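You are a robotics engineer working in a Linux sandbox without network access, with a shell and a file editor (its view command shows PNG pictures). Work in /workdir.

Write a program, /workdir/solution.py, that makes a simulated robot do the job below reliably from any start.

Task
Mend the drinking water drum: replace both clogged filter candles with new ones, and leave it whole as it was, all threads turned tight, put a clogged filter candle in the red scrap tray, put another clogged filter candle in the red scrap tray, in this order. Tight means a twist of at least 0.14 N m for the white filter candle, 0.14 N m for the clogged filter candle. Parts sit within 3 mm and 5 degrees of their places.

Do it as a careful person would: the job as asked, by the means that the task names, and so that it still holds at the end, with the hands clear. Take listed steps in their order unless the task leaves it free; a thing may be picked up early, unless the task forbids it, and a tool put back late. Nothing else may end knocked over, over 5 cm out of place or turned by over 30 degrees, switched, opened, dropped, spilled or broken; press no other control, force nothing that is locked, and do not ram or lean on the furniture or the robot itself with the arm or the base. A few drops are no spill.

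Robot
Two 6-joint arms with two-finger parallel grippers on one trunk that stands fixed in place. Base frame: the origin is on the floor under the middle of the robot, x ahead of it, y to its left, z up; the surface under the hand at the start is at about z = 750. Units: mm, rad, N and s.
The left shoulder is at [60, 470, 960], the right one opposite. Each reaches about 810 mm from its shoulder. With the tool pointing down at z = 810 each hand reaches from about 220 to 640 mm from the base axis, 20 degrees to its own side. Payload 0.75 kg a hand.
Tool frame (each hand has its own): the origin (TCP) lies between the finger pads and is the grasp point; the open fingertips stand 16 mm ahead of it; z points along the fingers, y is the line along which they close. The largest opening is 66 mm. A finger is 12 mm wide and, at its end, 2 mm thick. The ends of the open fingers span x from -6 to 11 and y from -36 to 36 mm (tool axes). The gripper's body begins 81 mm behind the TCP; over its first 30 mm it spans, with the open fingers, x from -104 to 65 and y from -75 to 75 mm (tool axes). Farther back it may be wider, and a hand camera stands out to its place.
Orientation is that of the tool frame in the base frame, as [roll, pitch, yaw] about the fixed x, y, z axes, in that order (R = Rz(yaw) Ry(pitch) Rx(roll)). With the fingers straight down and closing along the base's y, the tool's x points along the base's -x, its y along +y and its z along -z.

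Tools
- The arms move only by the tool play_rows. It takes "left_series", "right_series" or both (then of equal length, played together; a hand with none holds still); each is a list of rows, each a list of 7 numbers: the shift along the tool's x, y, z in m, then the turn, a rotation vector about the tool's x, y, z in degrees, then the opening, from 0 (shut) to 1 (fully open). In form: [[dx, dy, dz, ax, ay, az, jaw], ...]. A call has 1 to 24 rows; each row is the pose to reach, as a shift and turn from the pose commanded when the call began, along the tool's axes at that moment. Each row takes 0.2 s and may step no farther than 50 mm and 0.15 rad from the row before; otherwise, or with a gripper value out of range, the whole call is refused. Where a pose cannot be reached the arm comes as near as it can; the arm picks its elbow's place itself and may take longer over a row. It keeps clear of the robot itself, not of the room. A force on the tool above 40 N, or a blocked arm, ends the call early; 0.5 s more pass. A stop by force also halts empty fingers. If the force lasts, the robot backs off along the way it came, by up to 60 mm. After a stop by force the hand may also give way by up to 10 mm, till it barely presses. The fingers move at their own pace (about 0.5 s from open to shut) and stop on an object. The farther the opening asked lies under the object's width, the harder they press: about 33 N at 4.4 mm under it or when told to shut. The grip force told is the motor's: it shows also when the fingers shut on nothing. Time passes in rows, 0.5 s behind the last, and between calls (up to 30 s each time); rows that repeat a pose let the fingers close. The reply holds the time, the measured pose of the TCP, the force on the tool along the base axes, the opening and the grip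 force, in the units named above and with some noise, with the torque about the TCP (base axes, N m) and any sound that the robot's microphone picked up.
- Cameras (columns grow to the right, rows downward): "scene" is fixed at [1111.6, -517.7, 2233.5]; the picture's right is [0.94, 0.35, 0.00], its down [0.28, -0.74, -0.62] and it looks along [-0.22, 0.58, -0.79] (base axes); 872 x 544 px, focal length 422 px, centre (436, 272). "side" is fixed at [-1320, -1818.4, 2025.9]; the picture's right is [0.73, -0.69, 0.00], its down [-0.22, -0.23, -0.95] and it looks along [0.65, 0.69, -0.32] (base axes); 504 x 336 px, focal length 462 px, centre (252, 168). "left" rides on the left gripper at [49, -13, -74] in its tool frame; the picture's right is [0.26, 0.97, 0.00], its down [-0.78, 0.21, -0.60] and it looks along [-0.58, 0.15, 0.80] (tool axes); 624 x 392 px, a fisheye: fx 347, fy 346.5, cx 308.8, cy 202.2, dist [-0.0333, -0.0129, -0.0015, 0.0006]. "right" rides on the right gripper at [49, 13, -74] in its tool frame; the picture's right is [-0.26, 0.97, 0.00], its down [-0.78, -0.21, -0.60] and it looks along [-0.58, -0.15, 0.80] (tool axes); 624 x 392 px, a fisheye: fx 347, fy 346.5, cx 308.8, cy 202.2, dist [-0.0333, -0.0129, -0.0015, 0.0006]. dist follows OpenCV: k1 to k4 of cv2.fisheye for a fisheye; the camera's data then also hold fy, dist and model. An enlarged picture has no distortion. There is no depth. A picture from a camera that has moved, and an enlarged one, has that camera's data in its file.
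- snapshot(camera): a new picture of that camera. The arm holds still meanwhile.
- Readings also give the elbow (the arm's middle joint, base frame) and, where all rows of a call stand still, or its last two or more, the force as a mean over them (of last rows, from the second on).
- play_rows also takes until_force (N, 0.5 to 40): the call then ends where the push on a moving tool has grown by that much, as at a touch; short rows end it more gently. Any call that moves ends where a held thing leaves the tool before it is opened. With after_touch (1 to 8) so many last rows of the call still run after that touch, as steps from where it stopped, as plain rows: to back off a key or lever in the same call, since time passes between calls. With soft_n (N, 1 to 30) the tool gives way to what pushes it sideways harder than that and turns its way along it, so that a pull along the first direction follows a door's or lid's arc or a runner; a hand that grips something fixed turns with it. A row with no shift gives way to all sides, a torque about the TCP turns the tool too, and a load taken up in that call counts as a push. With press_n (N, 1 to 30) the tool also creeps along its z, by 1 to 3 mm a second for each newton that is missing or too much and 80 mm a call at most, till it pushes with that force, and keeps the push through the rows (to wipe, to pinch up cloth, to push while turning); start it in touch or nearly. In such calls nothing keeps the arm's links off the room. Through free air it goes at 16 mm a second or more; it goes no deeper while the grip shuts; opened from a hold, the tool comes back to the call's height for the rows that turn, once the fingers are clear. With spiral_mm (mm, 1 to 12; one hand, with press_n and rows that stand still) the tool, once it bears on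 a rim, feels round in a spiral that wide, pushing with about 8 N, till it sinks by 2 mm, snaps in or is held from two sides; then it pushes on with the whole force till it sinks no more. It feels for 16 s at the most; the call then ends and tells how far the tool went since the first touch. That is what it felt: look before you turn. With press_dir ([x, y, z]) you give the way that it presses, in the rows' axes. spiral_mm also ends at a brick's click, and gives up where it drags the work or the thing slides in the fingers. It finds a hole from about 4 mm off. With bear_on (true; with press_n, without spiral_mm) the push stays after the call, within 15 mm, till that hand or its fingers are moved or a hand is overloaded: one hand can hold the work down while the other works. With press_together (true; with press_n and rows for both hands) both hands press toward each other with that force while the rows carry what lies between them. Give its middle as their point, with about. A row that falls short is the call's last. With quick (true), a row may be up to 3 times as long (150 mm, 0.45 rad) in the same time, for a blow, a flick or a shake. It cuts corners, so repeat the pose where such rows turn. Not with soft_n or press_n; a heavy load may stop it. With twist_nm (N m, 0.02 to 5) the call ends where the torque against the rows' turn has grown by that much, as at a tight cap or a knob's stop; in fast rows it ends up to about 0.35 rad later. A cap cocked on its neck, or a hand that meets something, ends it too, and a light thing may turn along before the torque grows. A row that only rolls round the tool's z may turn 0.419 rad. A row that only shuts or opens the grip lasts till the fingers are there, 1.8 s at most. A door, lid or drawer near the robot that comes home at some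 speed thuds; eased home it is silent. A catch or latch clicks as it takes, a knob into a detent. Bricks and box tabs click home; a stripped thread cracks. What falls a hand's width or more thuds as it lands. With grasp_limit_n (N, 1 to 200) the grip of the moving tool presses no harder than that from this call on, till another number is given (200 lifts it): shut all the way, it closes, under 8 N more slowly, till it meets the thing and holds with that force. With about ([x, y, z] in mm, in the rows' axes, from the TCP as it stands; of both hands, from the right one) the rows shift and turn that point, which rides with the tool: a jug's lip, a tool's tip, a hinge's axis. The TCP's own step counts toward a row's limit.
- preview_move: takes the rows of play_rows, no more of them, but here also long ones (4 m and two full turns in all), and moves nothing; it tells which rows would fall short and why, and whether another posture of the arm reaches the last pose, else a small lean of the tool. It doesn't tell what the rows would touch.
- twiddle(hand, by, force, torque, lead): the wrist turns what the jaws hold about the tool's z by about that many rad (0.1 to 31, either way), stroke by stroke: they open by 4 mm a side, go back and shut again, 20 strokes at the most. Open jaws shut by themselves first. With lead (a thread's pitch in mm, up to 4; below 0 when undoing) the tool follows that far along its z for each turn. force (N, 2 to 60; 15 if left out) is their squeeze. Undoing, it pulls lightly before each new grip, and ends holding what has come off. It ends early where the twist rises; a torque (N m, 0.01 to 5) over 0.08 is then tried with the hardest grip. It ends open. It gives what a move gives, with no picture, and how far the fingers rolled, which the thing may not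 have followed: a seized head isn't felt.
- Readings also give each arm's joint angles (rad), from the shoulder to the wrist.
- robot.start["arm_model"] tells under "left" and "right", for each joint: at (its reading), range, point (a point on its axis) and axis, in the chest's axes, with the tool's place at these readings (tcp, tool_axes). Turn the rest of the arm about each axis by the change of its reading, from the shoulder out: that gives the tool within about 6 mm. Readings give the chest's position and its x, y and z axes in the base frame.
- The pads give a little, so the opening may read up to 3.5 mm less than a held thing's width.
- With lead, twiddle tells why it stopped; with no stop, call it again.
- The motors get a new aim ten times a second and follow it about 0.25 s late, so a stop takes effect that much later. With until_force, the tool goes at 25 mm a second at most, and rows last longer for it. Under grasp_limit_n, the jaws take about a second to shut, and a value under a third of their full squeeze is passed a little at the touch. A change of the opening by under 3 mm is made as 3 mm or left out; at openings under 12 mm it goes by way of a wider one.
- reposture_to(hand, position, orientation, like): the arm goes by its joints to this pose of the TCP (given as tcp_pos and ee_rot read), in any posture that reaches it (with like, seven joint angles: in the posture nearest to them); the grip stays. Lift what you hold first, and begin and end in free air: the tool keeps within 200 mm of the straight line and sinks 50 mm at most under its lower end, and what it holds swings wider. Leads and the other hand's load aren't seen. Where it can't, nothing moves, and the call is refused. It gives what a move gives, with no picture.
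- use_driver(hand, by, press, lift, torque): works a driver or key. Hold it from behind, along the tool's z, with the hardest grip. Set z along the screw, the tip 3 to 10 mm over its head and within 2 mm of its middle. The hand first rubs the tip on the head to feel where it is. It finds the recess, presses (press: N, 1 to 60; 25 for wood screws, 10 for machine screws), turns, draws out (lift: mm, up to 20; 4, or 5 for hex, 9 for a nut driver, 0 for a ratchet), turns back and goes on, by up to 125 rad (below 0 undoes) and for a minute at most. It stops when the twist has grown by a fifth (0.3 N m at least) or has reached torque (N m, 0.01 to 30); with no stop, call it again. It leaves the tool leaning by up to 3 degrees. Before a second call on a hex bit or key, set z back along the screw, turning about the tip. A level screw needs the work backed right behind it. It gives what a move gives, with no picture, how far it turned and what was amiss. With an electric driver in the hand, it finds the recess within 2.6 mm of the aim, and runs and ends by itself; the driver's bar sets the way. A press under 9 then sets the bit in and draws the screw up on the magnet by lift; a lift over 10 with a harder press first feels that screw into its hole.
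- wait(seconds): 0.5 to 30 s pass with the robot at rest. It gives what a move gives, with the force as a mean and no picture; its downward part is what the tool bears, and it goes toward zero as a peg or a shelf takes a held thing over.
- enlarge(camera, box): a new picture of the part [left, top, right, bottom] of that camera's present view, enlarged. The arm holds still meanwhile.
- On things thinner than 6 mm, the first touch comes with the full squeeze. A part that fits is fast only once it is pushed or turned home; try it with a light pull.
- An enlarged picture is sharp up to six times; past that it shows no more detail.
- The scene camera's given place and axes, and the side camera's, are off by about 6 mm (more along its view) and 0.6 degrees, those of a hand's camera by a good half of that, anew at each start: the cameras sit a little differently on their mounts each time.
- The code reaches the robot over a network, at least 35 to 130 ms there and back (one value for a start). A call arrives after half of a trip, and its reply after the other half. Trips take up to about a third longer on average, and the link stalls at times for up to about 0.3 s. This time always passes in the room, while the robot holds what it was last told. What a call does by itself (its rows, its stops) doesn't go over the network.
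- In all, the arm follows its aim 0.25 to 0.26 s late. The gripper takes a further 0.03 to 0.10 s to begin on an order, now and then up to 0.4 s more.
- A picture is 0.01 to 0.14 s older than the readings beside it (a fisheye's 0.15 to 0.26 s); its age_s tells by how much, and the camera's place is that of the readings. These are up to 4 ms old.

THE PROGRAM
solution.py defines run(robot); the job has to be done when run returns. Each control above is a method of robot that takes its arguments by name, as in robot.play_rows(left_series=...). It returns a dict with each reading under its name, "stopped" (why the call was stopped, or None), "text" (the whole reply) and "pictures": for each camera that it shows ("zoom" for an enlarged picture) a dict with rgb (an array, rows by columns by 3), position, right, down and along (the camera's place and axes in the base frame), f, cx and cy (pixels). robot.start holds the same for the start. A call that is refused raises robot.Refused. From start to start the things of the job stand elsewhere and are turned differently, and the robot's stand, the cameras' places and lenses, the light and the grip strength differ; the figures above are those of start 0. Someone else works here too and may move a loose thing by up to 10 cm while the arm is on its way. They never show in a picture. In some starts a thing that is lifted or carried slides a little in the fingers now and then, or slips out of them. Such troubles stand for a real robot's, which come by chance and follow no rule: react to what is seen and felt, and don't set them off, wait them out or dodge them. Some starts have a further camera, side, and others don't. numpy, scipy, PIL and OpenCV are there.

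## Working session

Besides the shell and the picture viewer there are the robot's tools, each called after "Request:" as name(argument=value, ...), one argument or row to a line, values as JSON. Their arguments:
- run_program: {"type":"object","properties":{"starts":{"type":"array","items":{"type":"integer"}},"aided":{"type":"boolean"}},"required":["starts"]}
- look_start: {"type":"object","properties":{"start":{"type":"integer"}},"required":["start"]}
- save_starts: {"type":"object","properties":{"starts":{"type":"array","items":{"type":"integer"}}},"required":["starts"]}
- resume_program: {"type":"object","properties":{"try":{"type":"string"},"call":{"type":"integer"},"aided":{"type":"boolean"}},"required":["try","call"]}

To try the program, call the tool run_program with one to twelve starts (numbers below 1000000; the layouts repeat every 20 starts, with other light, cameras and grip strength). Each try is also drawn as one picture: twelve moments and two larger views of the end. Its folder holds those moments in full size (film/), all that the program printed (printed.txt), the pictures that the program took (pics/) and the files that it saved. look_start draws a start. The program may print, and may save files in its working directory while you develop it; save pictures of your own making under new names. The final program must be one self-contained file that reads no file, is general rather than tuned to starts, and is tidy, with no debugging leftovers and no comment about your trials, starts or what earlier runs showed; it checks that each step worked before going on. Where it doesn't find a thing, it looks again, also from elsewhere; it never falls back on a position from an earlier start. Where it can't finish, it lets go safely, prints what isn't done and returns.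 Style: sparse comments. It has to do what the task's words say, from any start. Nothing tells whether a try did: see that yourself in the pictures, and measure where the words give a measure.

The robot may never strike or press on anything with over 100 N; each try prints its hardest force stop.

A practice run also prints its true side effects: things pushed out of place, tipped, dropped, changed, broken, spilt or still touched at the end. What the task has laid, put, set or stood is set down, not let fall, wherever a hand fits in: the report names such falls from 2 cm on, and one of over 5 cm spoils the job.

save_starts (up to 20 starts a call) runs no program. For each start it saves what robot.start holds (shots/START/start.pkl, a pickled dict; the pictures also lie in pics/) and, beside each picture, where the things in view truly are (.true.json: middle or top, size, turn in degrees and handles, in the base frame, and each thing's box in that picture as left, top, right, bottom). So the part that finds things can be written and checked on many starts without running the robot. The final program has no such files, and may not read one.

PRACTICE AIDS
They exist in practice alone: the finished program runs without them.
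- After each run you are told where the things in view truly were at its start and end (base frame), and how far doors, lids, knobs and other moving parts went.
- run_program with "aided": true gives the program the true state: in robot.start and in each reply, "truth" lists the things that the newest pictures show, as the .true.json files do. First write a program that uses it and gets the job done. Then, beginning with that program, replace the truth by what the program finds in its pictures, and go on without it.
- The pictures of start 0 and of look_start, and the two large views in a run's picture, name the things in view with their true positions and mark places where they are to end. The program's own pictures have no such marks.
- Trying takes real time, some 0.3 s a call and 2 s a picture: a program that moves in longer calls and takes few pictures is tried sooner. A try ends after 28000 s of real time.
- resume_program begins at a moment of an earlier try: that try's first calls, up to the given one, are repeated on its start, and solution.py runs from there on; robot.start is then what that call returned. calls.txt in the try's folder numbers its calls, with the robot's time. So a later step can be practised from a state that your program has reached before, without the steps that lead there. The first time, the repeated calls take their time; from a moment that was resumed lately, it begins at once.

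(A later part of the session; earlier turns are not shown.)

```bash
cd /workdir && ls && cat build.sh && wc -l src/*.py && ls runs 2>/dev/null | tail -30
```

```text
build.sh
old
pics
runs
shots
solution.py
src
start0
w
#!/bin/bash
cd /workdir/src; cat kin.py things.py vision.py arm.py room.py survey.py job.py main.py > ../solution.py
if [ "$1" != final ]; then cat dev.py $( [ -n "$1" ] && echo $1.py ) >> ../solution.py; fi
  221 src/arm.py
   81 src/dev.py
  542 src/job.py
  125 src/kin.py
   17 src/m10.py
  104 src/m7.py
   21 src/m8.py
   12 src/m9.py
   19 src/main.py
  124 src/room.py
  168 src/survey.py
  244 src/things.py
  178 src/vision.py
 1856 total
016_start40
016_start41
016_start43
016_start44
016_start46
016_start47
016_start48
016_start49
016_start50
016_start59
017_start0
017_start1
017_start10
017_start11
017_start12
017_start19
017_start2
017_start5
017_start6
017_start7
018_start0
018_start1
018_start10
018_start11
018_start12
018_start19
018_start2
018_start5
018_start6
018_start7
```

```bash
cd /workdir && cat src/job.py
```

```text
class Hands(Bench):
    """Taking, passing and laying down. The left hand takes a candle by its top, the right one by its side."""

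    AJAR = 0.87
    TOP = pose(23 * Z)

    @staticmethod
    def grip(depth, slant, aside=0):
        return pose((0, aside, depth), rot(rad(slant) * Y))

    @staticmethod
    def approach(grasp, far=75, near=45):
        return [backed(grasp, far), backed(grasp, near), grasp]

    def close_on(self, arm, thing, q, poses):
        """Closes in on a thing with a look from each of two poses, and shuts the fingers at the third."""
        far, near, grasp = (inv(thing.T) @ T for T in poses[:3])
        if arm.jaw < 1:
            arm.grip(1.0)
        self.go(arm, q)
        self.see(arm, thing)
        if norm(gap(poses[2], thing.T @ grasp) * [1, 1, 1, 120, 120, 120]) > 32:
            raise Trouble(f'the {thing.name} has moved')
        if norm(gap(arm.T, thing.T @ far)[:3]) > 12:
            arm.move(thing.T @ far)
        for _ in range(3):
            if norm(gap(arm.T, thing.T @ near)[:3]) < 4.5:
                break
            arm.move(thing.T @ near, step=15, within=3)
            self.see(arm, thing)
        arm.move(thing.T @ grasp, step=10, within=1.5)
        arm.grip(0.0)
        if abs(arm.width - thing.GRIP) > 5:
            raise Trouble(f'the {arm.side} hand has no proper grip')

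    def hold(self, arm, thing):
        if isinstance(thing, Candle):
            toward = thing.T[:3, :2].T @ (arm.T[:3, 0] + arm.T[:3, 2])
            thing.T = thing.T @ pose(R=rot(bearing(toward) * Z))
        arm.held, arm.hold = thing, inv(arm.T) @ thing.T

    def release(self, arm, jaws=(AJAR,), distance=70):
        """Opens the fingers, by stages if need be, and draws them back."""
        arm.press(0)
        self.placed()
        arm.held = None
        for jaw in jaws:
            arm.grip(max(jaw, arm.jaw))
        ways = (backed(arm.T, d) for d in np.linspace(distance, 42, 3))
        clear = [T for T in ways if arm.chain.stretch(T) > 3 and arm.line(T, 25)]
        if clear:
            arm.move(clear[0], step=10)

    def lower(self, arm, place, within=2.5):
        arm.move(shifted(place @ inv(arm.hold), 14 * Z), step=15, within=within)
        arm.move(shifted(place @ inv(arm.hold), -4 * Z), step=4, touch=True)

    def pick_up(self, arm, candle, cramped=False):
        """Takes a candle by its side; where it is cramped, also by its top, off its middle or with a finger wedged in."""
        slants, options = ((0, 72), (0.3, 84), (0.4, 66), (0.8, 60)), []
        grips = [(cost, self.grip(72 if candle.new else 68, slant)) for cost, slant in slants]
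        if cramped:
            ways = itertools.product((45, 68, 87), (60, 75, 90, 97, 105), (-8, 0, 8))
            grips = [(1, backed(self.grip(*way), 3)) for way in ways]
            grips += [(slant / 80, self.grip(23, -slant)) for slant in (0, 11, 22, 33) if arm is self.left]
        lift = (155 if norm((candle.middle - self.drum.p)[:2]) < self.drum.BORE else 60) * Z
        for spin, (cost, grip) in itertools.product(rad(np.arange(0, 360, 8)), grips):
            grasp = candle.T @ pose(R=rot(spin * Z)) @ grip
            if abs(grasp[2, 1]) < 0.55 and grasp[2, 2] < 0.1:
                options.append((cost + 3 * abs(grasp[2, 1]), self.approach(grasp) + [shifted(grasp, lift)]))
        self.close_on(arm, candle, *self.choose(arm, options, [candle], -11 if cramped else -3))
        self.hold(arm, candle)
        arm.move(shifted(arm.T, lift), step=10, within=15)

    def passable(self, arm):
        """Looks whether a hand holds its candle so that the other one can take it."""
        self.track(arm.look(), arm.held)
        upright, depth = inv(arm.hold)[2, 2:]
        return upright > 0.75 if arm is self.left else upright < 0.68 and depth > 56

    def hand_over(self, giver, taker):
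        candle, best = giver.held, (np.inf, None, None)
        if taker is self.left:
            grips = [(abs(lean) / 3, self.grip(23, lean)) for lean in (0, -5, 5, -10, 10)]
        else:
            grips = [((slant + depth - 128) / 4, self.grip(depth, slant))
                     for slant, depth in itertools.product((60, 68, 84, 100), (68, 76))]
        places = itertools.product((110, 150, 200), (15, 55), (170, 210, 250, 290), (30, 45), (-60, -85))
        for z, x, y, lean, azimuth in places:
            T = Candle.at(apply(self.board, (x, y, z)), rad(azimuth), rad(lean))
            offered, cost = T @ inv(giver.hold), z / 80 + self.whim()
            if cost < best[0]:
                extra, q = self.rate(giver, [offered, backed(offered, 70)], [taker])
                cost += extra
            if cost < best[0]:
                cost += self.rate(taker, self.approach(T @ grips[0][1]), [giver])[0]
                best = min(best, (cost, q, offered), key=lambda b: b[0])
        if best[1] is None:
            raise OutOfReach('the hands cannot meet')
        self.park(taker)
        self.go(giver, best[1])
        giver.press(0)
        if not self.passable(giver):
            raise Trouble(f'the {candle.name} has slid in the fingers')
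        options = [(cost, self.approach(candle.T @ grip)) for cost, grip in grips]
        self.close_on(taker, candle, *self.choose(taker, options, [candle], least=-11))
        self.placed()
        self.hold(taker, candle)
        giver.held = None
        self.release(giver)
        self.park(giver)

    def fetch(self, arm, candle):
        """Gets a loose candle into a hand, wherever it is."""
        for cramped, picker in itertools.product((False, True), (self.right, self.left)):
            if not self.holder(candle):
                with contextlib.suppress(OutOfReach):
                    self.pick_up(picker, candle, cramped)
        holder = self.holder(candle)
        if not holder:
            raise OutOfReach(f'neither hand can take the {candle.name}')
        if self.left in (arm, holder) and not self.passable(holder):
            self.lay(holder, self.lane())
            self.pick_up(self.right, candle)
        if arm.held is not candle:
            self.hand_over(self.other(arm), arm)

    def lane(self):
        """Places for a lying candle between tray and drum, with their costs; the first leaves room for a second."""
        taken = any(isinstance(t, Candle) and not t.new and not self.holder(t) for t in self.things)
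        places = []
        for x, y, turn in itertools.product(range(-5, 151, 15), range(150, 321, 15), (0, -0.35, -0.7, 0.35)):
            p = apply(self.board, (x, y, 25))
            cost = norm((x - 80, y - 190)) / 50 if taken else norm((x - 70, y - 300)) / 25 + max(245 - y, 0) / 6
            cost += max(80 - self.tray.distance(apply(inv(self.tray.T), [p]))[0], 0) / 8
            if self.left.held is None or norm((p - self.right.chain.shoulder)[:2]) < 670:
                places.append((cost + abs(turn), Candle.at(p, self.right.azimuth(p) + turn, np.pi / 2)))
        return places

    def lay(self, arm, places, tray=None):
        """Lays the held candle at the best of some (cost, pose), on the board or in a tray."""
        candle, options = arm.held, []
        self.track(arm.look(), candle)
        for (cost, place), spin in itertools.product(places, (0, -0.25, 0.25)):
            if np.min(self.distances(apply(place, candle.BALLS[:, :3])) - candle.BALLS[:, 3]) > 8:
                T = place @ pose(R=rot(spin * Z)) @ inv(arm.hold)
                options.append((cost + 2 * abs(spin), [shifted(T, 85 * Z), T, backed(T, 70)]))
        q, poses = self.choose(arm, options)
        place = poses[1] @ arm.hold
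        self.go(arm, q)
        self.track(arm.look(), candle)
        if tray and arm.hidden(tray, arm.T) < 0.7:
            place = inv(tray.resting()) @ place
            self.see(arm, tray)
            place = tray.resting() @ place
        self.lower(arm, place)
        self.release(arm, (0.78, 0.78, self.AJAR if tray else 1.0))
        candle.T = place
        self.see(arm, candle)


class Job(Hands):
    ROLL, TIGHT = 2.95, 0.39
    TURNED = loose(5, 0.5, 1.5, 6)

    def __init__(self, robot):
        super().__init__(robot)
        self.closed, self.home = None, None

    def carry_lid(self, places):
        """Takes the lid by its knob, brings it over the best of some (cost, pose), and returns that pose."""
        arm, lid, options = self.left, self.lid, []

        def high(T, grip):
            return shifted(T, (BOARD + self.drum.HEIGHT + 32 - T[2, 3]) * Z) @ grip

        if arm.held:
            self.placed()
            grips = [(0, inv(arm.hold))]
        else:
            lid.T, grips = lid.resting(), []
            knob = apply(lid.T, 37 * Z)
            for lean, swing in itertools.product((16, 24, 32, 40), (0, -0.25, 0.25)):
                grasp = backed(pose(knob, downward(arm.azimuth(knob) + swing, rad(lean))), 9)
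                grips.append((abs(lean - 24) / 20 + abs(swing), inv(lid.T) @ grasp))
        for (cost, place), (extra, grip) in itertools.product(places, grips):
            taking = [] if arm.held else self.approach(lid.T @ grip, 75, 35)
            options.append((cost + extra, taking + [high(lid.T, grip), high(place, grip), place @ grip]))
        q, poses = self.choose(arm, options, [lid])
        place = poses[-1] @ (arm.hold if arm.held else inv(poses[2]) @ lid.T)
        if not arm.held:
            self.close_on(arm, lid, q, poses)
            self.hold(arm, lid)
        arm.move(high(lid.T, inv(arm.hold)), step=15, within=6)
        self.see(arm, lid)
        arm.move(high(place, inv(arm.hold)))
        self.see(arm, lid)
        return place

    def open_drum(self):
        arm, lid = self.left, self.lid
        if lid.lost:
            self.seek(lid)
        if arm.held or lid.p[2] > BOARD + 75:
            if self.home is None and not arm.held:
                self.drum.T = pose((*lid.middle[:2], BOARD), self.drum.T[:3, :3])
            places = []
            for x, y in itertools.product(range(30, 391, 20), range(230, 671, 20)):
                place = pose(apply(self.board, (x, y, 0)), lid.resting()[:3, :3])
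                column = np.vstack([apply(place, lid.BALLS[:, :3] + z * Z) for z in (0, 40, 150)])
                away = norm(place[:3, 3] - self.drum.p)
                if 248 < away < 300 and self.distances(column, [lid]).min() > 28:
                    places.append((away / 30 + 3 * (y < 450), place))
            place = self.carry_lid(places)
            self.lower(arm, place)
            self.release(arm)
            lid.T = place
            self.see(arm, lid)

    def find_sockets(self):
        """Sees how the drum is turned; socket 0 becomes the farther one."""
        drum = self.drum
        self.seek(drum, distance=260)
        if drum.T[:3, 0] @ (drum.p - self.left.chain.shoulder) > 0:
            drum.T = drum.T @ pose(R=rot(np.pi * Z))
        self.closed = inv(drum.resting()) @ pose((*drum.resting()[:2, 3], self.lid.LEVELS[1]), self.lid.resting()[:3, :3])
        self.home = drum.resting()

    def find_drum(self):
        """Seeks the drum anew; where someone has moved it, that is its place from now on."""
        if self.left.held:
            self.fetch(self.right, self.left.held)
        before = self.drum.resting()
        self.seek(self.drum, distance=260)
        shift = gap(before, self.drum.resting())[:3]
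        if norm(shift) > 30:
            self.home = shifted(self.home, shift)

    def astray(self, goal, shift, turn):
        off = gap(self.drum.resting(), goal)
        return norm(off[:3]) > shift or abs(off[5]) > turn

    def slide(self, goal):
        """Slides the drum over the board by one of its candles, which may ease that one's thread."""
        arm, drum, options = self.left, self.drum, []
        if arm.held:
            self.fetch(self.right, arm.held)
        drum.T = drum.resting()
        for (candle, seat), lean in itertools.product(drum.parts(), rad([0, 12, 24])):
            p = apply(drum.T @ seat, self.TOP[:3, 3])
            grasp = pose(p, downward(arm.azimuth(p), lean))
            if arm.chain.stretch(goal @ inv(drum.T) @ grasp) > 6:
                options.append((3 * lean + 20 * (candle.undone > 1) + 5 * candle.new, self.approach(grasp)))
        self.close_on(arm, drum, *self.choose(arm, options))
        candle = min(drum.parts(), key=lambda part: norm(gap(drum.T @ part[1], arm.T)[:2]))[0]
        candle.undone = max(candle.undone, 0.5 * candle.new)
        arm.move(goal @ inv(drum.resting()) @ arm.T, step=4, within=2.5)
        drum.T = goal
        self.release(arm)
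        self.see(arm, drum, spread=self.TURNED)

    def bring_near(self, k):
        """Keeps the drum as near to its place as the reach for a socket allows."""
        arm, drum = self.left, self.drum
        if drum.lost:
            self.find_drum()
        above = shifted(drum.seat(k) @ self.TOP, 45 * Z)
        lack = 18 - arm.chain.stretch(self.home @ above)
        goal = shifted(self.home, -1.05 * lack * (lack > 4) * heading(arm.azimuth(apply(self.home, above[:3, 3]))))
        if arm.chain.stretch(drum.resting() @ above) < 9 or self.astray(goal, 25, 0.28):
            self.slide(goal)

    def way_in(self, k, grip, heights, rolls):
        """Plans the way down to a socket by two heights, leaning about the candle's tip where the arm is short."""
        arm, drum, options = self.left, self.drum, []
        drum.T = drum.resting()
        tip = apply(drum.T @ drum.seat(k), Candle.LENGTH * Z)

        def tool(height, roll, lean=0.0):
            axes = downward(arm.azimuth(tip), lean, -roll - arm.offset[5])
            return backed(pose(tip + height * Z, axes), Candle.LENGTH) @ grip

        for roll in rolls:
            cost = sum(4 * arm.hidden(drum, tool(height, roll)) for height in heights)
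            options += [(cost + 2 * lean, [tool(heights[0], roll, lean), tool(heights[1], roll), tool(0, roll)])
                        for lean in rad([0, 6, 12, 18, 24])]
        return self.choose(arm, options)

    def grip_socket(self, k, way):
        """Grips a socket's candle with room for the wrist to roll one way; tells whether the grip is a new one."""
        arm, height = self.left, 80
        if arm.jaw == 0:
            if way * arm.raw[5] < self.ROLL - 0.4:
                return False
            self.release(arm, distance=46)
            arm.roll(-way * self.ROLL)
            height = 44
        self.bring_near(k)
        self.close_on(arm, self.drum, *self.way_in(k, self.TOP, (height, 44), [-way * self.ROLL]))
        return True

    def turn(self, k, angle, force=6, **options):
        """Unscrews a socket's candle by an angle, leaning on it; tells whether no twist stopped it."""
        arm, candle = self.left, self.drum.candles[k]
        way, goal = np.sign(angle), candle.undone + angle
        while way * (goal - candle.undone) > 0.08:
            self.grip_socket(k, way)
            arm.press(force)
            before = arm.raw[5]
            ran = arm.roll(np.clip(arm.command[5] + goal - candle.undone, -self.ROLL, self.ROLL), touch=True, **options)
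            candle.undone += arm.raw[5] - before
            if not ran or abs(arm.raw[5] - arm.command[5]) > 0.06:
                return False
        return True

    def loosen(self, k):
        """Breaks a thread's hold while leaning on it, so that the drum does not turn along."""
        arm, drum = self.left, self.drum
        self.grip_socket(k, 1)
        for force in (14, 22, 28):
            before, roll, undone = drum.T, arm.command[5], drum.candles[k].undone
            self.turn(k, 0.22, force, step=0.06)
            self.see(arm, drum, spread=self.TURNED)
            if abs(gap(before, drum.T)[5]) < 0.1:
                return self.turn(k, 1.3, force, step=0.15)
            arm.roll(roll, step=0.06, touch=True)
            drum.T, drum.candles[k].undone = before, undone
        raise Trouble('the drum turns along with the candle')

    def detach(self, k):
        candle = self.drum.candles[k]
        candle.T, candle.lost = self.drum.T @ self.drum.seat(k), False
        self.drum.candles[k] = None
        self.things.append(candle)

    def attach(self, k, candle):
        self.left.held, self.drum.candles[k] = None, candle
        self.things.remove(candle)

    def gauge(self, k, candle):
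        """How far a candle's tip is beside and above its seat."""
        tip = apply(inv(self.drum.T @ self.drum.seat(k)) @ candle.T, candle.LENGTH * Z)
        return norm(tip[:2]), candle.LENGTH - tip[2]

    def take_out(self, k):
        arm, drum, candle = self.left, self.drum, self.drum.candles[k]
        if not candle:
            return
        if candle.undone < 1 or candle.new:
            self.loosen(k)
        if not self.turn(k, max(candle.THREAD + 1 - candle.undone, 0)):
            raise Trouble(f'the {candle.name} does not turn')
        self.turn(k, 2.3, step=0.15, twist_nm=0.25)
        self.detach(k)
        self.hold(arm, candle)
        arm.move(shifted(arm.T, 15 * Z), step=5, within=3)
        if not self.track(arm.look(), drum) or norm(gap(drum.T, drum.resting()) * [0, 0, 1, 120, 120, 0]) > 5:
            arm.move(shifted(arm.T, -15 * Z), step=5, touch=True)
            self.attach(k, candle)
            raise Trouble(f'the {candle.name} is not free of its thread')
        arm.move(self.way_in(k, inv(arm.hold), (155, 22), [arm.raw[5]])[1][0], step=15)

    def fetch(self, arm, candle):
        """Also gets a candle that has fallen back into a socket."""
        drum = self.drum
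        if candle.lost:
            self.seek(candle)
            for k in (0, 1):
                if not drum.candles[k] and self.gauge(k, candle)[0] < 8 and candle.T[2, 2] < -0.995:
                    self.attach(k, candle)
                    candle.undone = candle.THREAD + 1
        if candle in drum.candles:
            self.take_out(drum.candles.index(candle))
        super().fetch(arm, candle)

    def lay_aside(self, candle):
        self.fetch(self.right, candle)
        self.lay(self.right, self.lane())

    def put_in(self, k):
        """Stands a new candle in a socket."""
        arm, drum, candle = self.left, self.drum, self.new[k]
        self.bring_near(k)
        self.fetch(arm, candle)
        if not self.track(arm.look(), candle) or arm.hold[2, 2] < 0.96:
            self.fetch(self.right, candle)
            self.fetch(arm, candle)
            self.see(arm, candle)
        q, poses = self.way_in(k, inv(arm.hold), (155, 22), np.linspace(-1, 2.6, 10))
        above, hover = (inv(drum.T) @ T @ arm.hold for T in poses[:2])
        self.go(arm, q)
        self.see(arm, drum, candle)
        arm.move(drum.T @ above @ inv(arm.hold), within=8)
        for _ in range(6):
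            for within in (2.5, 1.0, 1.0, 1.0):
                arm.move(drum.T @ hover @ inv(arm.hold), 12, within, point=apply(arm.hold, candle.LENGTH * Z))
                self.see(arm, drum, candle)
                if self.gauge(k, candle)[0] < 1.4:
                    break
            arm.move(shifted(drum.T @ hover @ inv(arm.hold), -19 * Z), step=4, touch=True)
            self.see(arm, drum, candle)
            beside, rise = self.gauge(k, candle)
            if beside < 3 and rise < 8.4:
                self.attach(k, candle)
                candle.undone = candle.THREAD
                if norm(apply(arm.hold, candle.LENGTH * Z)[:2]) > 4:
                    self.release(arm)
                return
        arm.move(poses[0], step=15)
        raise Trouble('the new candle does not find its socket')

    def snug(self, k):
        """Turns a candle on in small steps; tells whether the twist has come up to tight."""
        arm, drum, candle = self.left, self.drum, self.drum.candles[k]
        twists, pressing = [0], False
        while candle.undone > -4:
            if self.grip_socket(k, -1) or not pressing:
                arm.press(14)
                first = drum.T
            step = 0.04 if twists[-1] < 0.2 else 0.012 * (twists[-1] < self.TIGHT)
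            pressing = arm.roll(arm.command[5] - step, touch=True)
            candle.undone -= max(step, 0.01)
            twists.append(-arm.twist)
            if min(twists[-2:]) > self.TIGHT:
                return True
            if len(twists) % 16 == 0:
                self.see(arm, drum, spread=self.TURNED)
                if gap(first, drum.T)[5] < -0.12:
                    if np.median(twists[-5:]) < self.TIGHT - 0.08:
                        raise Trouble('the drum turns along with the candle')
                    return True
        return False

    def fit(self, k):
        """Puts a new candle in and screws it tight; one that does not go home comes out again."""
        arm, drum, candle = self.left, self.drum, self.new[k]
        if candle not in drum.candles:
            self.put_in(k)
        if candle.undone > 1:
            self.turn(k, 0.6 - candle.undone, twist_nm=0.2)
        tight = self.snug(k)
        arm.roll(arm.raw[5])
        self.release(arm)
        self.see(arm, drum, spread=self.TURNED)
        self.detach(k)
        home = self.gauge(k, candle)[1] < 3.5 if self.track(arm.look(), candle) else candle.undone < 3
        self.attach(k, candle)
        if not (tight and home):
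            self.take_out(k)
            raise Trouble('the new candle does not come tight on its seat')
        candle.undone = 0.0

    def lid_lean(self):
        """Looks which way the lid leans: toward its low side."""
        self.see(self.left, self.lid, spread=self.HELD)
        return self.lid.T[:3, 2] * (1, 1, 0)

    def close_drum(self):
        arm, lid, drum = self.left, self.lid, self.drum
        self.open_drum()
        self.find_drum()
        if self.astray(self.home, 30, 0.35):
            self.slide(self.home)
        for k, candle in enumerate(self.new):
            if candle.undone:
                self.fit(k)
        place = self.carry_lid([(0, drum.resting() @ self.closed)])
        for _ in range(6):
            self.lower(arm, place, within=0.8)
            lean = self.lid_lean()
            if norm(lean) < rad(1.2):
                break
            place = shifted(place, 1.8 * unit(lean))
        if norm(lean) < rad(3) and lid.p[2] < lid.LEVELS[1] + 6:
            self.release(arm)
        if arm.held or norm(self.lid_lean()) > rad(1.3) or lid.p[2] > lid.LEVELS[1] + 3:
            raise Trouble('the lid does not sit in the drum')
        self.park(arm)

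    def in_tray(self, candle):
        inside = abs(apply(inv(self.tray.resting()), candle.middle)) < [*(self.tray.HALF - 15), 48]
        return inside.all() and not self.holder(candle)

    def scrap(self, candle):
        tray = self.tray
        if tray.lost and self.right.held:
            self.lay_aside(self.right.held)
        if not self.right.held:
            self.seek(tray, distance=260)
        if candle.lost:
            self.seek(candle)
        if not self.in_tray(candle):
            self.fetch(self.right, candle)
            spots = itertools.product((-4, 4), (-51, -43, -35, 0, 35, 43, 51), (0, np.pi), (0, -0.2, 0.2))
            self.lay(self.right, [(abs(abs(y) - 43) / 12 + abs(turn),
                                   tray.resting() @ Candle.at((x, y, tray.FLOOR + 25), end + turn, np.pi / 2))
                                  for x, y, end, turn in spots], tray)
        if not self.in_tray(candle):
            raise Trouble('the clogged candle does not lie in the tray')

    def clear(self):
        for arm in self.arms:
            self.park(arm)

    def recover(self):
        """Frees the empty hands, and takes the full ones off whatever they touch."""
        empty, full = ([arm for arm in self.arms if bool(arm.held) == loaded] for loaded in (False, True))
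        for arm in empty + full + empty:
            with contextlib.suppress(Trouble):
                other = self.other(arm)
                if arm.held and other.distance(arm.balls(arm.q)[0], other.q, False).min() < 45:
                    arm.move(backed(arm.T, 45), step=8)
                elif arm.held:
                    arm.move(shifted(arm.T, 15 * Z), step=8)
                elif arm.jaw == 0 or self.gaps(arm, [arm.q]).min() < 15:
                    self.release(arm)

    def attempt(self, step, *arguments):
        for self.failures in range(5):
            try:
                step(*arguments)
                return True
            except Trouble as trouble:
                print(f'Trouble: {trouble}.')
                self.recover()
        return False

    def let_go(self):
        for arm in self.arms:
            if arm.held is self.lid:
                self.attempt(self.open_drum)
            elif arm.held:
                self.attempt(self.lay_aside, arm.held)
        for arm in self.arms:
            with contextlib.suppress(Trouble):
                if arm.held:
                    centres, radii = arm.balls(arm.q)
                    arm.move(shifted(arm.T, (BOARD - np.min(centres[:, 2] - radii)) * Z), step=5, touch=True)
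                    self.release(arm)
        self.attempt(self.clear)
```

```bash
cd /workdir && cat src/main.py src/dev.py src/m10.py && cat src/arm.py
```

```text
def run(robot):
    job = Job(robot)
    steps = [('find the things', job.survey), ('take the lid off', job.open_drum), ('find the sockets', job.find_sockets)]
    for k, which in enumerate(('far', 'near')):
        steps += [(f'unscrew the {which} clogged candle', job.take_out, k),
                  ('lay it aside', job.lay_aside, job.clogged[k]),
                  (f'screw a new candle tight into the {which} socket', job.fit, k)]
    steps += [('put the lid back', job.close_drum),
              ('put a clogged candle in the tray', job.scrap, job.clogged[1]),
              ('put the other one in the tray', job.scrap, job.clogged[0]),
              ('take the hands clear', job.clear)]
    for k, (_, *step) in enumerate(steps):
        if not job.attempt(*step):
            job.let_go()
            print('Not done:', '; '.join(name for name, *_ in steps[k:]))
            return
    print('Done.')


import pickle, time, os, sys, traceback, copy
np.set_printoptions(precision=2,suppress=True,linewidth=200)
LOG=[]; OUT=open(os.environ.get('DEVLOG','log.txt'),'w'); DEV=dict(job=None,truth=[],t=0); EVENTS=[]
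def say(*a):
    print(*a,file=OUT,flush=True)
def tag(t):
    j=DEV['job']
    return t.name.split()[0]+str((j.new if t.new else j.clogged).index(t)) if isinstance(t,Candle) else t.name.split()[-1]
def state():
    j=DEV['job']
    if not j: return {}
    return dict(arms={a.side:dict(q=a.q.copy(),raw=a.raw.copy(),slack=a.slack.copy(),command=a.command.copy(),error=a.error.copy(),hold=a.hold,held=a.held and tag(a.held),width=a.width,jaw=a.jaw,lag=a.lag.copy()) for a in j.arms},
        things={tag(t):(t.T.copy(),t.lost) for t in j.things},sockets=[c and (tag(c),c.undone) for c in j.drum.candles])
class Spy:
    def __init__(s,r): s.r=r; s.start=r.start; s.Refused=r.Refused; s.n=0
    def __getattr__(s,name):
        def call(**kw):
            who=[f.name for f in traceback.extract_stack()[-12:-1] if f.name not in('play','follow','sweep','<genexpr>','wrapped','attempt','run','plain_run','<module>','_attempt')]
            try: r=getattr(s.r,name)(**kw)
            except s.Refused as e:
                say('REFUSED',name,e); raise
            s.n+=1; DEV['t']=r.get('t',DEV['t'])
            LOG.append(dict(n=s.n,name=name,kw=kw,r=r,who=who,**state()))
            side=kw.get('hand') or ('left' if 'left_series' in kw else 'right' if 'right_series' in kw else None)
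            if side and side+'_tcp_pos' in r:
                extra=[l for l in r['text'].split('\n') if not l.startswith(('t:','left_','right_','chest','left joints','right joints'))]
                say(f"#{s.n} t{DEV['t']} {'.'.join(who[-2:])} {side[0]}",len(kw.get(side+'_series',[])),r[side+'_tcp_pos'],'q',np.array(r[side+'_joint angles'])[[0,1,3,4,5,6]],'F',r[side+'_force'],'tw',round(float(np.dot(r[side+'_ft_torque'],Rotation.from_euler('xyz',r[side+'_ee_rot']).as_matrix()[:,2])),2),'w',r[side+'_gripper_width'],*extra)
            else:
                DEV['truth']=r.get('truth',[])
                say(f"#{s.n} SNAP",kw.get('camera','')[:1],'.'.join(who[-3:-1]),*[f"{o['name'][:4] if o['name']!='filter drum' else 'DRUM'}{[int(v) for v in o['centre']]}y{int(o['yaw'])}t{o['tilt']}".replace(' ','') for o in DEV['truth'] if 'centre' in o and 'board' not in o['name']])
            return r
        return call
def versus(t,T):
    name,z={Lid:('drum lid',21.2),Drum:('filter drum',79),Tray:('red scrap tray',27)}.get(type(t)) or ('white filter candle' if t.new else 'clogged filter candle',63.5)
    c=apply(T,z*Z); o=[np.array(o['centre']) for o in DEV['truth'] if o['name']==name]
    tilt=np.degrees(np.arccos(min(1,abs(T[2,2]))))
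    return f"{c.round(1)} tilt {tilt:.1f}"+(f" yaw {np.degrees(bearing(T[:3,0])):.1f}" if type(t) in(Drum,Tray) else '')+(f" err {(c-min(o,key=lambda p:norm(p-c))).round(1)}" if o else '')
def wrap(cls,name,after):
    f=getattr(cls,name)
    def wrapped(*a,**k):
        r=f(*a,**k); after(r,*a,**k); return r
    setattr(cls,name,wrapped)
def _tracked(fit,view,t,T,spread):
    EVENTS.append(dict(n=len(LOG),kind='track',tag=tag(t),prior=T,spread=spread,T=fit.T,support=fit.support,cam=view.T))
    say('     track',tag(t),f'{fit.support:.2f}/{len(fit.hits)}',versus(t,fit.T),'moved',(apply(fit.T,t.MIDDLE)-apply(T,t.MIDDLE)).round(1),'' if fit.sure else 'UNSURE')
def _found(fit,view,t,*a):
    EVENTS.append(dict(n=len(LOG),kind='find',tag=tag(t),T=fit and fit.T,support=fit and fit.support,cam=view.T))
    say('     find',tag(t),fit and f'{fit.support:.2f}/{len(fit.hits)} '+versus(t,fit.T))
wrap(View,'track',_tracked); wrap(View,'find',_found)
wrap(Job,'__init__',lambda r,s,robot:DEV.update(job=s))
wrap(Job,'gauge',lambda r,*a:say('     gauge',np.round(r,1)))
wrap(Job,'turn',lambda r,s,c,*a,**k:say('     turn',r,'undone',round(s.drum.candles[c].undone,2)))
wrap(Job,'snug',lambda r,s,c:say('     snug',r,'undone',round(s.drum.candles[c].undone,2)))
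wrap(Job,'lid_lean',lambda r,*a:say('     lean',np.degrees(r[:2]).round(1)))
wrap(Job,'choose',lambda r,s,a,*b,**k:say('     plan',r[0].round(2),r[1][-1][:3,3].round(),r[1][-1][:3,2].round(2)))
wrap(Job,'survey',lambda r,s:[say('   ERR',np.degrees(a.error[:6]),a.error[6:9],np.degrees(a.error[9:12]),a.error[12:]) for a in s.arms]+[say('   AT',tag(t),t.middle.round(1)) for t in s.things])
_cal=calibrate
def calibrate(arms,fits):
    r=_cal(arms,fits); say('     calibrate',len(fits),'median',np.median(r).round(1),'bad',int((r>30).sum())); return r
_att=Job.attempt
def _attempt(s,step,*a):
    def logged(*a):
        say(f"== {step.__name__} {[tag(v) if isinstance(v,Thing) else v for v in a]} try {s.failures} t{DEV['t']}")
        try: step(*a)
        except Trouble as e:
            say('!! TROUBLE',e,[f.name for f in traceback.extract_tb(e.__traceback__)][1:]); DEV['troubles']=DEV.get('troubles',0)+1
            if DEV['troubles']>DEV.get('most',9): raise RuntimeError('too many troubles')
            raise
    return _att(s,logged,*a)
Job.attempt=_attempt
plain_run=run
def run(robot):
    t0=time.time()
    try: plain_run(Spy(robot))
    except Exception:
        say(traceback.format_exc()); print(traceback.format_exc()[-300:])
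    finally:
        say('END t',DEV['t'],'real',round(time.time()-t0),'cpu',round(time.process_time()))
        if 'DEVLOG' not in os.environ: pickle.dump((robot.start,LOG,EVENTS),open('log.pkl','wb'))
_lay_aside=Job.lay_aside
_rng={}
def _drop(s,candle,size):
    rng=_rng.setdefault('r',np.random.default_rng(int(abs(s.robot.start['left_tcp_pos'][0])*100)))
    arm=s.left; off=rng.uniform(*size)*heading(rng.uniform(0,6.28)); say('   DROP',off.round(1))
    q,poses=s.way_in(0,inv(arm.hold),(155,52),[arm.raw[5]])
    arm.move(shifted(poses[1],off),step=15,within=2); s.see(arm,s.drum,candle)
    arm.grip(0.87); arm.width=0; s.check_loads()
def lay_aside(s,candle):
    n=DEV.get('drops',0)
    if n==0: DEV['drops']=1; _drop(s,candle,(0,2))
    if n==1:
        s.fetch(s.left,candle); DEV['drops']=2; s.failures=0
        if s.left.hold[2,2]>0.99 and norm((s.left.T[:3,3]-s.drum.p)[:2])<100: _drop(s,candle,(5,22))
    _lay_aside(s,candle)
    s.clear(); raise RuntimeError('test over')
Job.lay_aside=lay_aside


class Arm:
    """One arm, moved by its true joint angles: the readings, their offsets and the gears' slack."""

    SLACK = rad([0.1, 0, 0, 0.26, 0, 0.7])
    # Likely errors of the joints' zeros, of the camera's place and turn on the hand, and of the arm's stand.
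    ERROR = np.r_[rad([1.5, 0.8, 1.2, 3.2, 2, 2.4]), np.full(3, 2.5), np.full(3, rad(0.3)), 3, 3, 1]
    STIFFNESS = 210.0
    PACE = np.array([0.06, 0.06, 0.06, 0.1, 0.1, 0.1])
    FINGER = np.array([(7, -1, 17), (-7, -1, 17), (7, 4, 17), (-7, 4, 17), (14, 34, -25), (18, 45, -50),
                       (-16, -1, -60), (16, 2, -60), (20, 60, -70), (-16, -1, -81)])

    def __init__(self, room, side):
        self.room, self.robot, self.side = room, room.robot, side
        start = self.robot.start
        self.chain = Chain(start, side)
        self.error, self.slack = np.zeros(15), np.zeros(6)
        self.jaw, self.held, self.hold, self.anchored = 1.0, None, None, False
        # How far each joint comes to rest from its command, after rising and after falling.
        self.lag = rad([[-0.25, 0.2, -0.3, -0.15, -0.15, -0.4], [0.25, 2.0, 0.8, 0.15, 0.3, 0.4]])
        self.raw = self.command = np.array(start[side + '_joint angles'])[self.chain.live]
        self.mount = inv(self.chain.fk(self.raw)) @ camera_pose(start['pictures'][side])
        self.read(start)

    def note(self, raw):
        self.slack, self.raw = np.clip(self.slack + self.raw - raw, -self.SLACK, self.SLACK), raw

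    def read(self, reply):
        self.note(np.array(reply[self.side + '_joint angles'])[self.chain.live])
        self.width = reply[self.side + '_gripper_width']
        self.twist = np.dot(reply[self.side + '_ft_torque'], self.chain.fk(self.raw)[:3, 2])

    def camera(self, joints, error):
        return shifted(self.chain.fk(joints + error[:6]) @ nudged(self.mount, error[6:12]), (error - self.error)[12:])

    def correct(self, error):
        self.chain.shoulder = self.chain.shoulder + (error - self.error)[12:]
        self.error = error

    def view(self, picture, T):
        """A picture as taken with the tool at a pose."""
        fingers = [apply(T, (self.FINGER + self.width / 2 * Y) * (1, s, 1)) for s in (1, -1)]
        others = self.room.placed()
        if self.held:
            self.held.T = T @ self.hold
        return View(picture, T @ nudged(self.mount, self.error[6:12]), fingers, others)

    def look(self):
        picture = self.robot.snapshot(camera=self.side)['pictures'][self.side]
        told = self.chain.ik(shifted(camera_pose(picture) @ inv(self.mount), self.error[12:]))
        if told is not None and abs(told - self.raw).max() < 0.02:
            self.note(told)
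        view = self.view(picture, self.T)
        view.arm, view.joints = self, self.raw + self.slack
        return view

    def hidden(self, thing, T):
        """The share of a thing's outline that would be out of sight with the tool at a pose."""
        view = self.view(self.robot.start['pictures'][self.side], T)
        return 1 - len(view.outline(thing, thing.T)[0]) / (len(view.outline(thing, thing.T, whole=True)[0]) + 1)

    def aim(self, point, distance, axes):
        """The tool's pose for a look at a point along the z of some axes, clear of the fingers."""
        camera = backed(pose(point, axes), distance) @ pose(R=rot(np.pi / 2 * Z) @ rot(rad(-14) * X))
        return camera @ inv(self.mount)

    @property
    def offset(self):
        return self.error[:6]

    @property
    def q(self):
        return self.raw + self.offset + self.slack

    @property
    def T(self):
        return self.chain.fk(self.q)

    def azimuth(self, p):
        return bearing(p - self.chain.shoulder)

    def solve(self, T, margin=0.0):
        """The posture for a pose, or None."""
        q = self.chain.ik(T)
        low, high = self.chain.limits + self.offset
        return q if q is not None and (q > low + margin).all() and (q < high - margin).all() else None

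    def line(self, goal, step, q=None):
        """Postures along the straight way to a pose, or None."""
        path = [self.q if q is None else q]
        start = self.chain.fk(path[0])
        d = gap(start, goal)
        n = int(max(1, np.ceil(norm(d[:3]) / step), np.ceil(norm(d[3:]) / 0.12)))
        for k in range(1, n + 1):
            path.append(self.solve(nudged(start, d * k / n)))
            if path[-1] is None or abs(path[-1] - path[-2]).max() > 1.2:
                return None
        return path[1:]

    def play(self, commands, touch=False, **options):
        """Plays joint commands as rows; tells whether they ran to their end."""
        fine = [self.command]
        for q in np.clip(commands, *(self.chain.limits + [[0.01], [-0.01]])):
            last = fine[-1]
            d, change = gap(self.chain.fk(last), self.chain.fk(q)), abs(q - last)
            turn = change[5] / 0.41 if change[:5].max() < 1e-9 else max(change[5], norm(d[3:])) / 0.14
            n = int(np.ceil(max(1, norm(d[:3]) / 45, turn)))
            fine += [last + (q - last) * k / n for k in range(1, n + 1)]
        for i in range(1, len(fine), 24):
            base, rows, turn = inv(self.chain.fk(self.command)), [], np.zeros(3)
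            for q in fine[i:i + 24]:
                D = base @ self.chain.fk(q)
                v = rotvec(D)
                turn = min((v + k * 2 * np.pi * unit(v) for k in (0, -1, 1)), key=lambda w: norm(w - turn))
                rows.append([*map(float, D[:3, 3] / 1000), *map(float, np.degrees(turn)), self.jaw])
            if not self.ended(self.robot.play_rows(**{self.side + '_series': rows}, **options), q, touch):
                return False
        return True

    def ended(self, reply, command, touch=False):
        """Takes in the reply to a move; a stop that was not looked for is trouble."""
        for arm in self.room.arms:
            arm.read(reply)
        self.command, stopped = command, reply['stopped'] or 'out of reach' in reply['text']
        if stopped:
            self.command, self.anchored = self.raw, False
        self.room.check_loads()
        if stopped and not touch:
            raise Trouble(f'the {self.side} arm was stopped')
        return not stopped

    def follow(self, path, touch=False):
        """Follows postures, each joint led by its slack and by what its friction holds it back."""
        first, last, way = self.raw, self.q, np.zeros(6)
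        commands = [self.command]
        for q in path:
            moves = abs(q - last) > 0.0011
            way, last = np.where(moves, np.sign(q - last), way), np.where(moves, q, last)
            commands.append(np.where(way != 0, self.led(last, way), commands[-1]))
        self.play(commands[1:] + commands[-1:], touch)
        if not touch:
            self.learn(first, way)

    def led(self, q, way):
        return q - self.offset + way * self.SLACK - np.where(way > 0, *self.lag)

    def learn(self, first, way):
        lag = self.raw - self.command
        for j in np.flatnonzero(way):
            side = int(way[j] < 0)
            stirred = (self.raw[j] - first[j]) * way[j] > 0.001
            self.lag[side, j] = np.clip(lag[j] if stirred else lag[j] - way[j] * 0.001, -0.04, 0.07)
            self.lag[1 - side, j] = (min if side else max)(self.lag[1 - side, j], self.lag[side, j])

    def move(self, goal, step=25.0, within=None, touch=False, point=(0, 0, 0)):
        """Goes straight to a pose, and corrects till a point of the tool is within so many mm."""
        for _ in range(6 if within else 1):
            if within and norm(apply(self.T, point) - apply(goal, point)) < within:
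                if norm(gap(self.T, goal)[3:]) < 0.015 + within * 0.005:
                    break
            path = self.line(goal, step)
            if path is None:
                raise Trouble(f'the {self.side} hand cannot reach its goal')
            self.follow(path, touch)

    def anchor(self):
        """Rows count from the last command, which a stop leaves unknown: gives a new one in full."""
        command = self.raw - self.lag.mean(0)
        T, like = self.chain.fk(command), np.zeros(7)
        like[self.chain.live] = command
        with contextlib.suppress(self.robot.Refused):
            reply = self.robot.reposture_to(
                hand=self.side, position=(T[:3, 3] - self.error[12:]).tolist(), like=like.tolist(),
                orientation=Rotation.from_matrix(T[:3, :3]).as_euler('xyz').tolist())
            self.anchored = True
            self.ended(reply, command)

    def sweep(self, q):
        """Goes to a posture by its joints, starting and ending gently."""
        if not self.anchored:
            self.anchor()
        n = int(np.max(abs(q - self.q) / self.PACE)) + 3
        self.follow(self.q + np.outer(np.sin(np.linspace(0, np.pi / 2, n + 1)[1:]) ** 2, q - self.q))

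    def grip(self, jaw):
        self.jaw = jaw
        self.play([self.command] * 2, touch=True)

    def roll(self, angle, step=0.41, **options):
        """Rolls the wrist to a reading."""
        angles = np.linspace(self.command[5], angle, int(abs(angle - self.command[5]) / step) + 2)[1:]
        return self.play([np.r_[self.command[:5], a] for a in angles], **options)

    def press(self, force):
        """Leans down on what the hand holds; with no force, lets shoulder and elbow rest."""
        elbow, _, tool = self.chain.frames(self.q)
        command = self.command.copy()
        for j, joint in ((1, self.chain.shoulder), (2, elbow[:3, 3])):
            lever = (tool[:3, 3] - joint) @ heading(self.azimuth(tool[:3, 3])) / 1000
            lead = force * lever / self.STIFFNESS - self.lag[0, j] if force else -self.lag[:, j].mean()
            command[j] = self.raw[j] + lead
        self.play([command] * 2, touch=True)

    def balls(self, q, loaded=True):
        """Balls that cover the forearm, the hand and its load: centres and radii."""
        elbow, wrist, tool = self.chain.frames(q)
        half = (self.width if self.held else 66) / 2
        finger = (2, 1, 11, 5), (0, 3, -3, 9), (0, 6, -25, 15), (0, 8, -55, 24)
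        hand = [(x, s * (half + y), z, r) for s in (1, -1) for x, y, z, r in finger]
        hand += [(0, y, -100, 27) for y in (-55, -20, 20, 55)]
        hand += [(0, 0, -145, 32), (*self.mount[:3, 3], 13), (-82, 0, -103, 28), (-45, 0, -120, 22)]
        if self.held and loaded:
            hand += list(np.c_[apply(self.hold, self.held.BALLS[:, :3]), self.held.BALLS[:, 3]])
        hand = np.array(hand, float)
        forearm = np.linspace(wrist[:3, 3], elbow[:3, 3], 6)
        return np.vstack([apply(tool, hand[:, :3]), forearm]), np.r_[hand[:, 3], np.full(6, 38)]

    def distance(self, points, q, loaded):
        centres, radii = self.balls(q, loaded)
        return (norm(points[:, None] - centres, axis=2) - radii).min(1)
```

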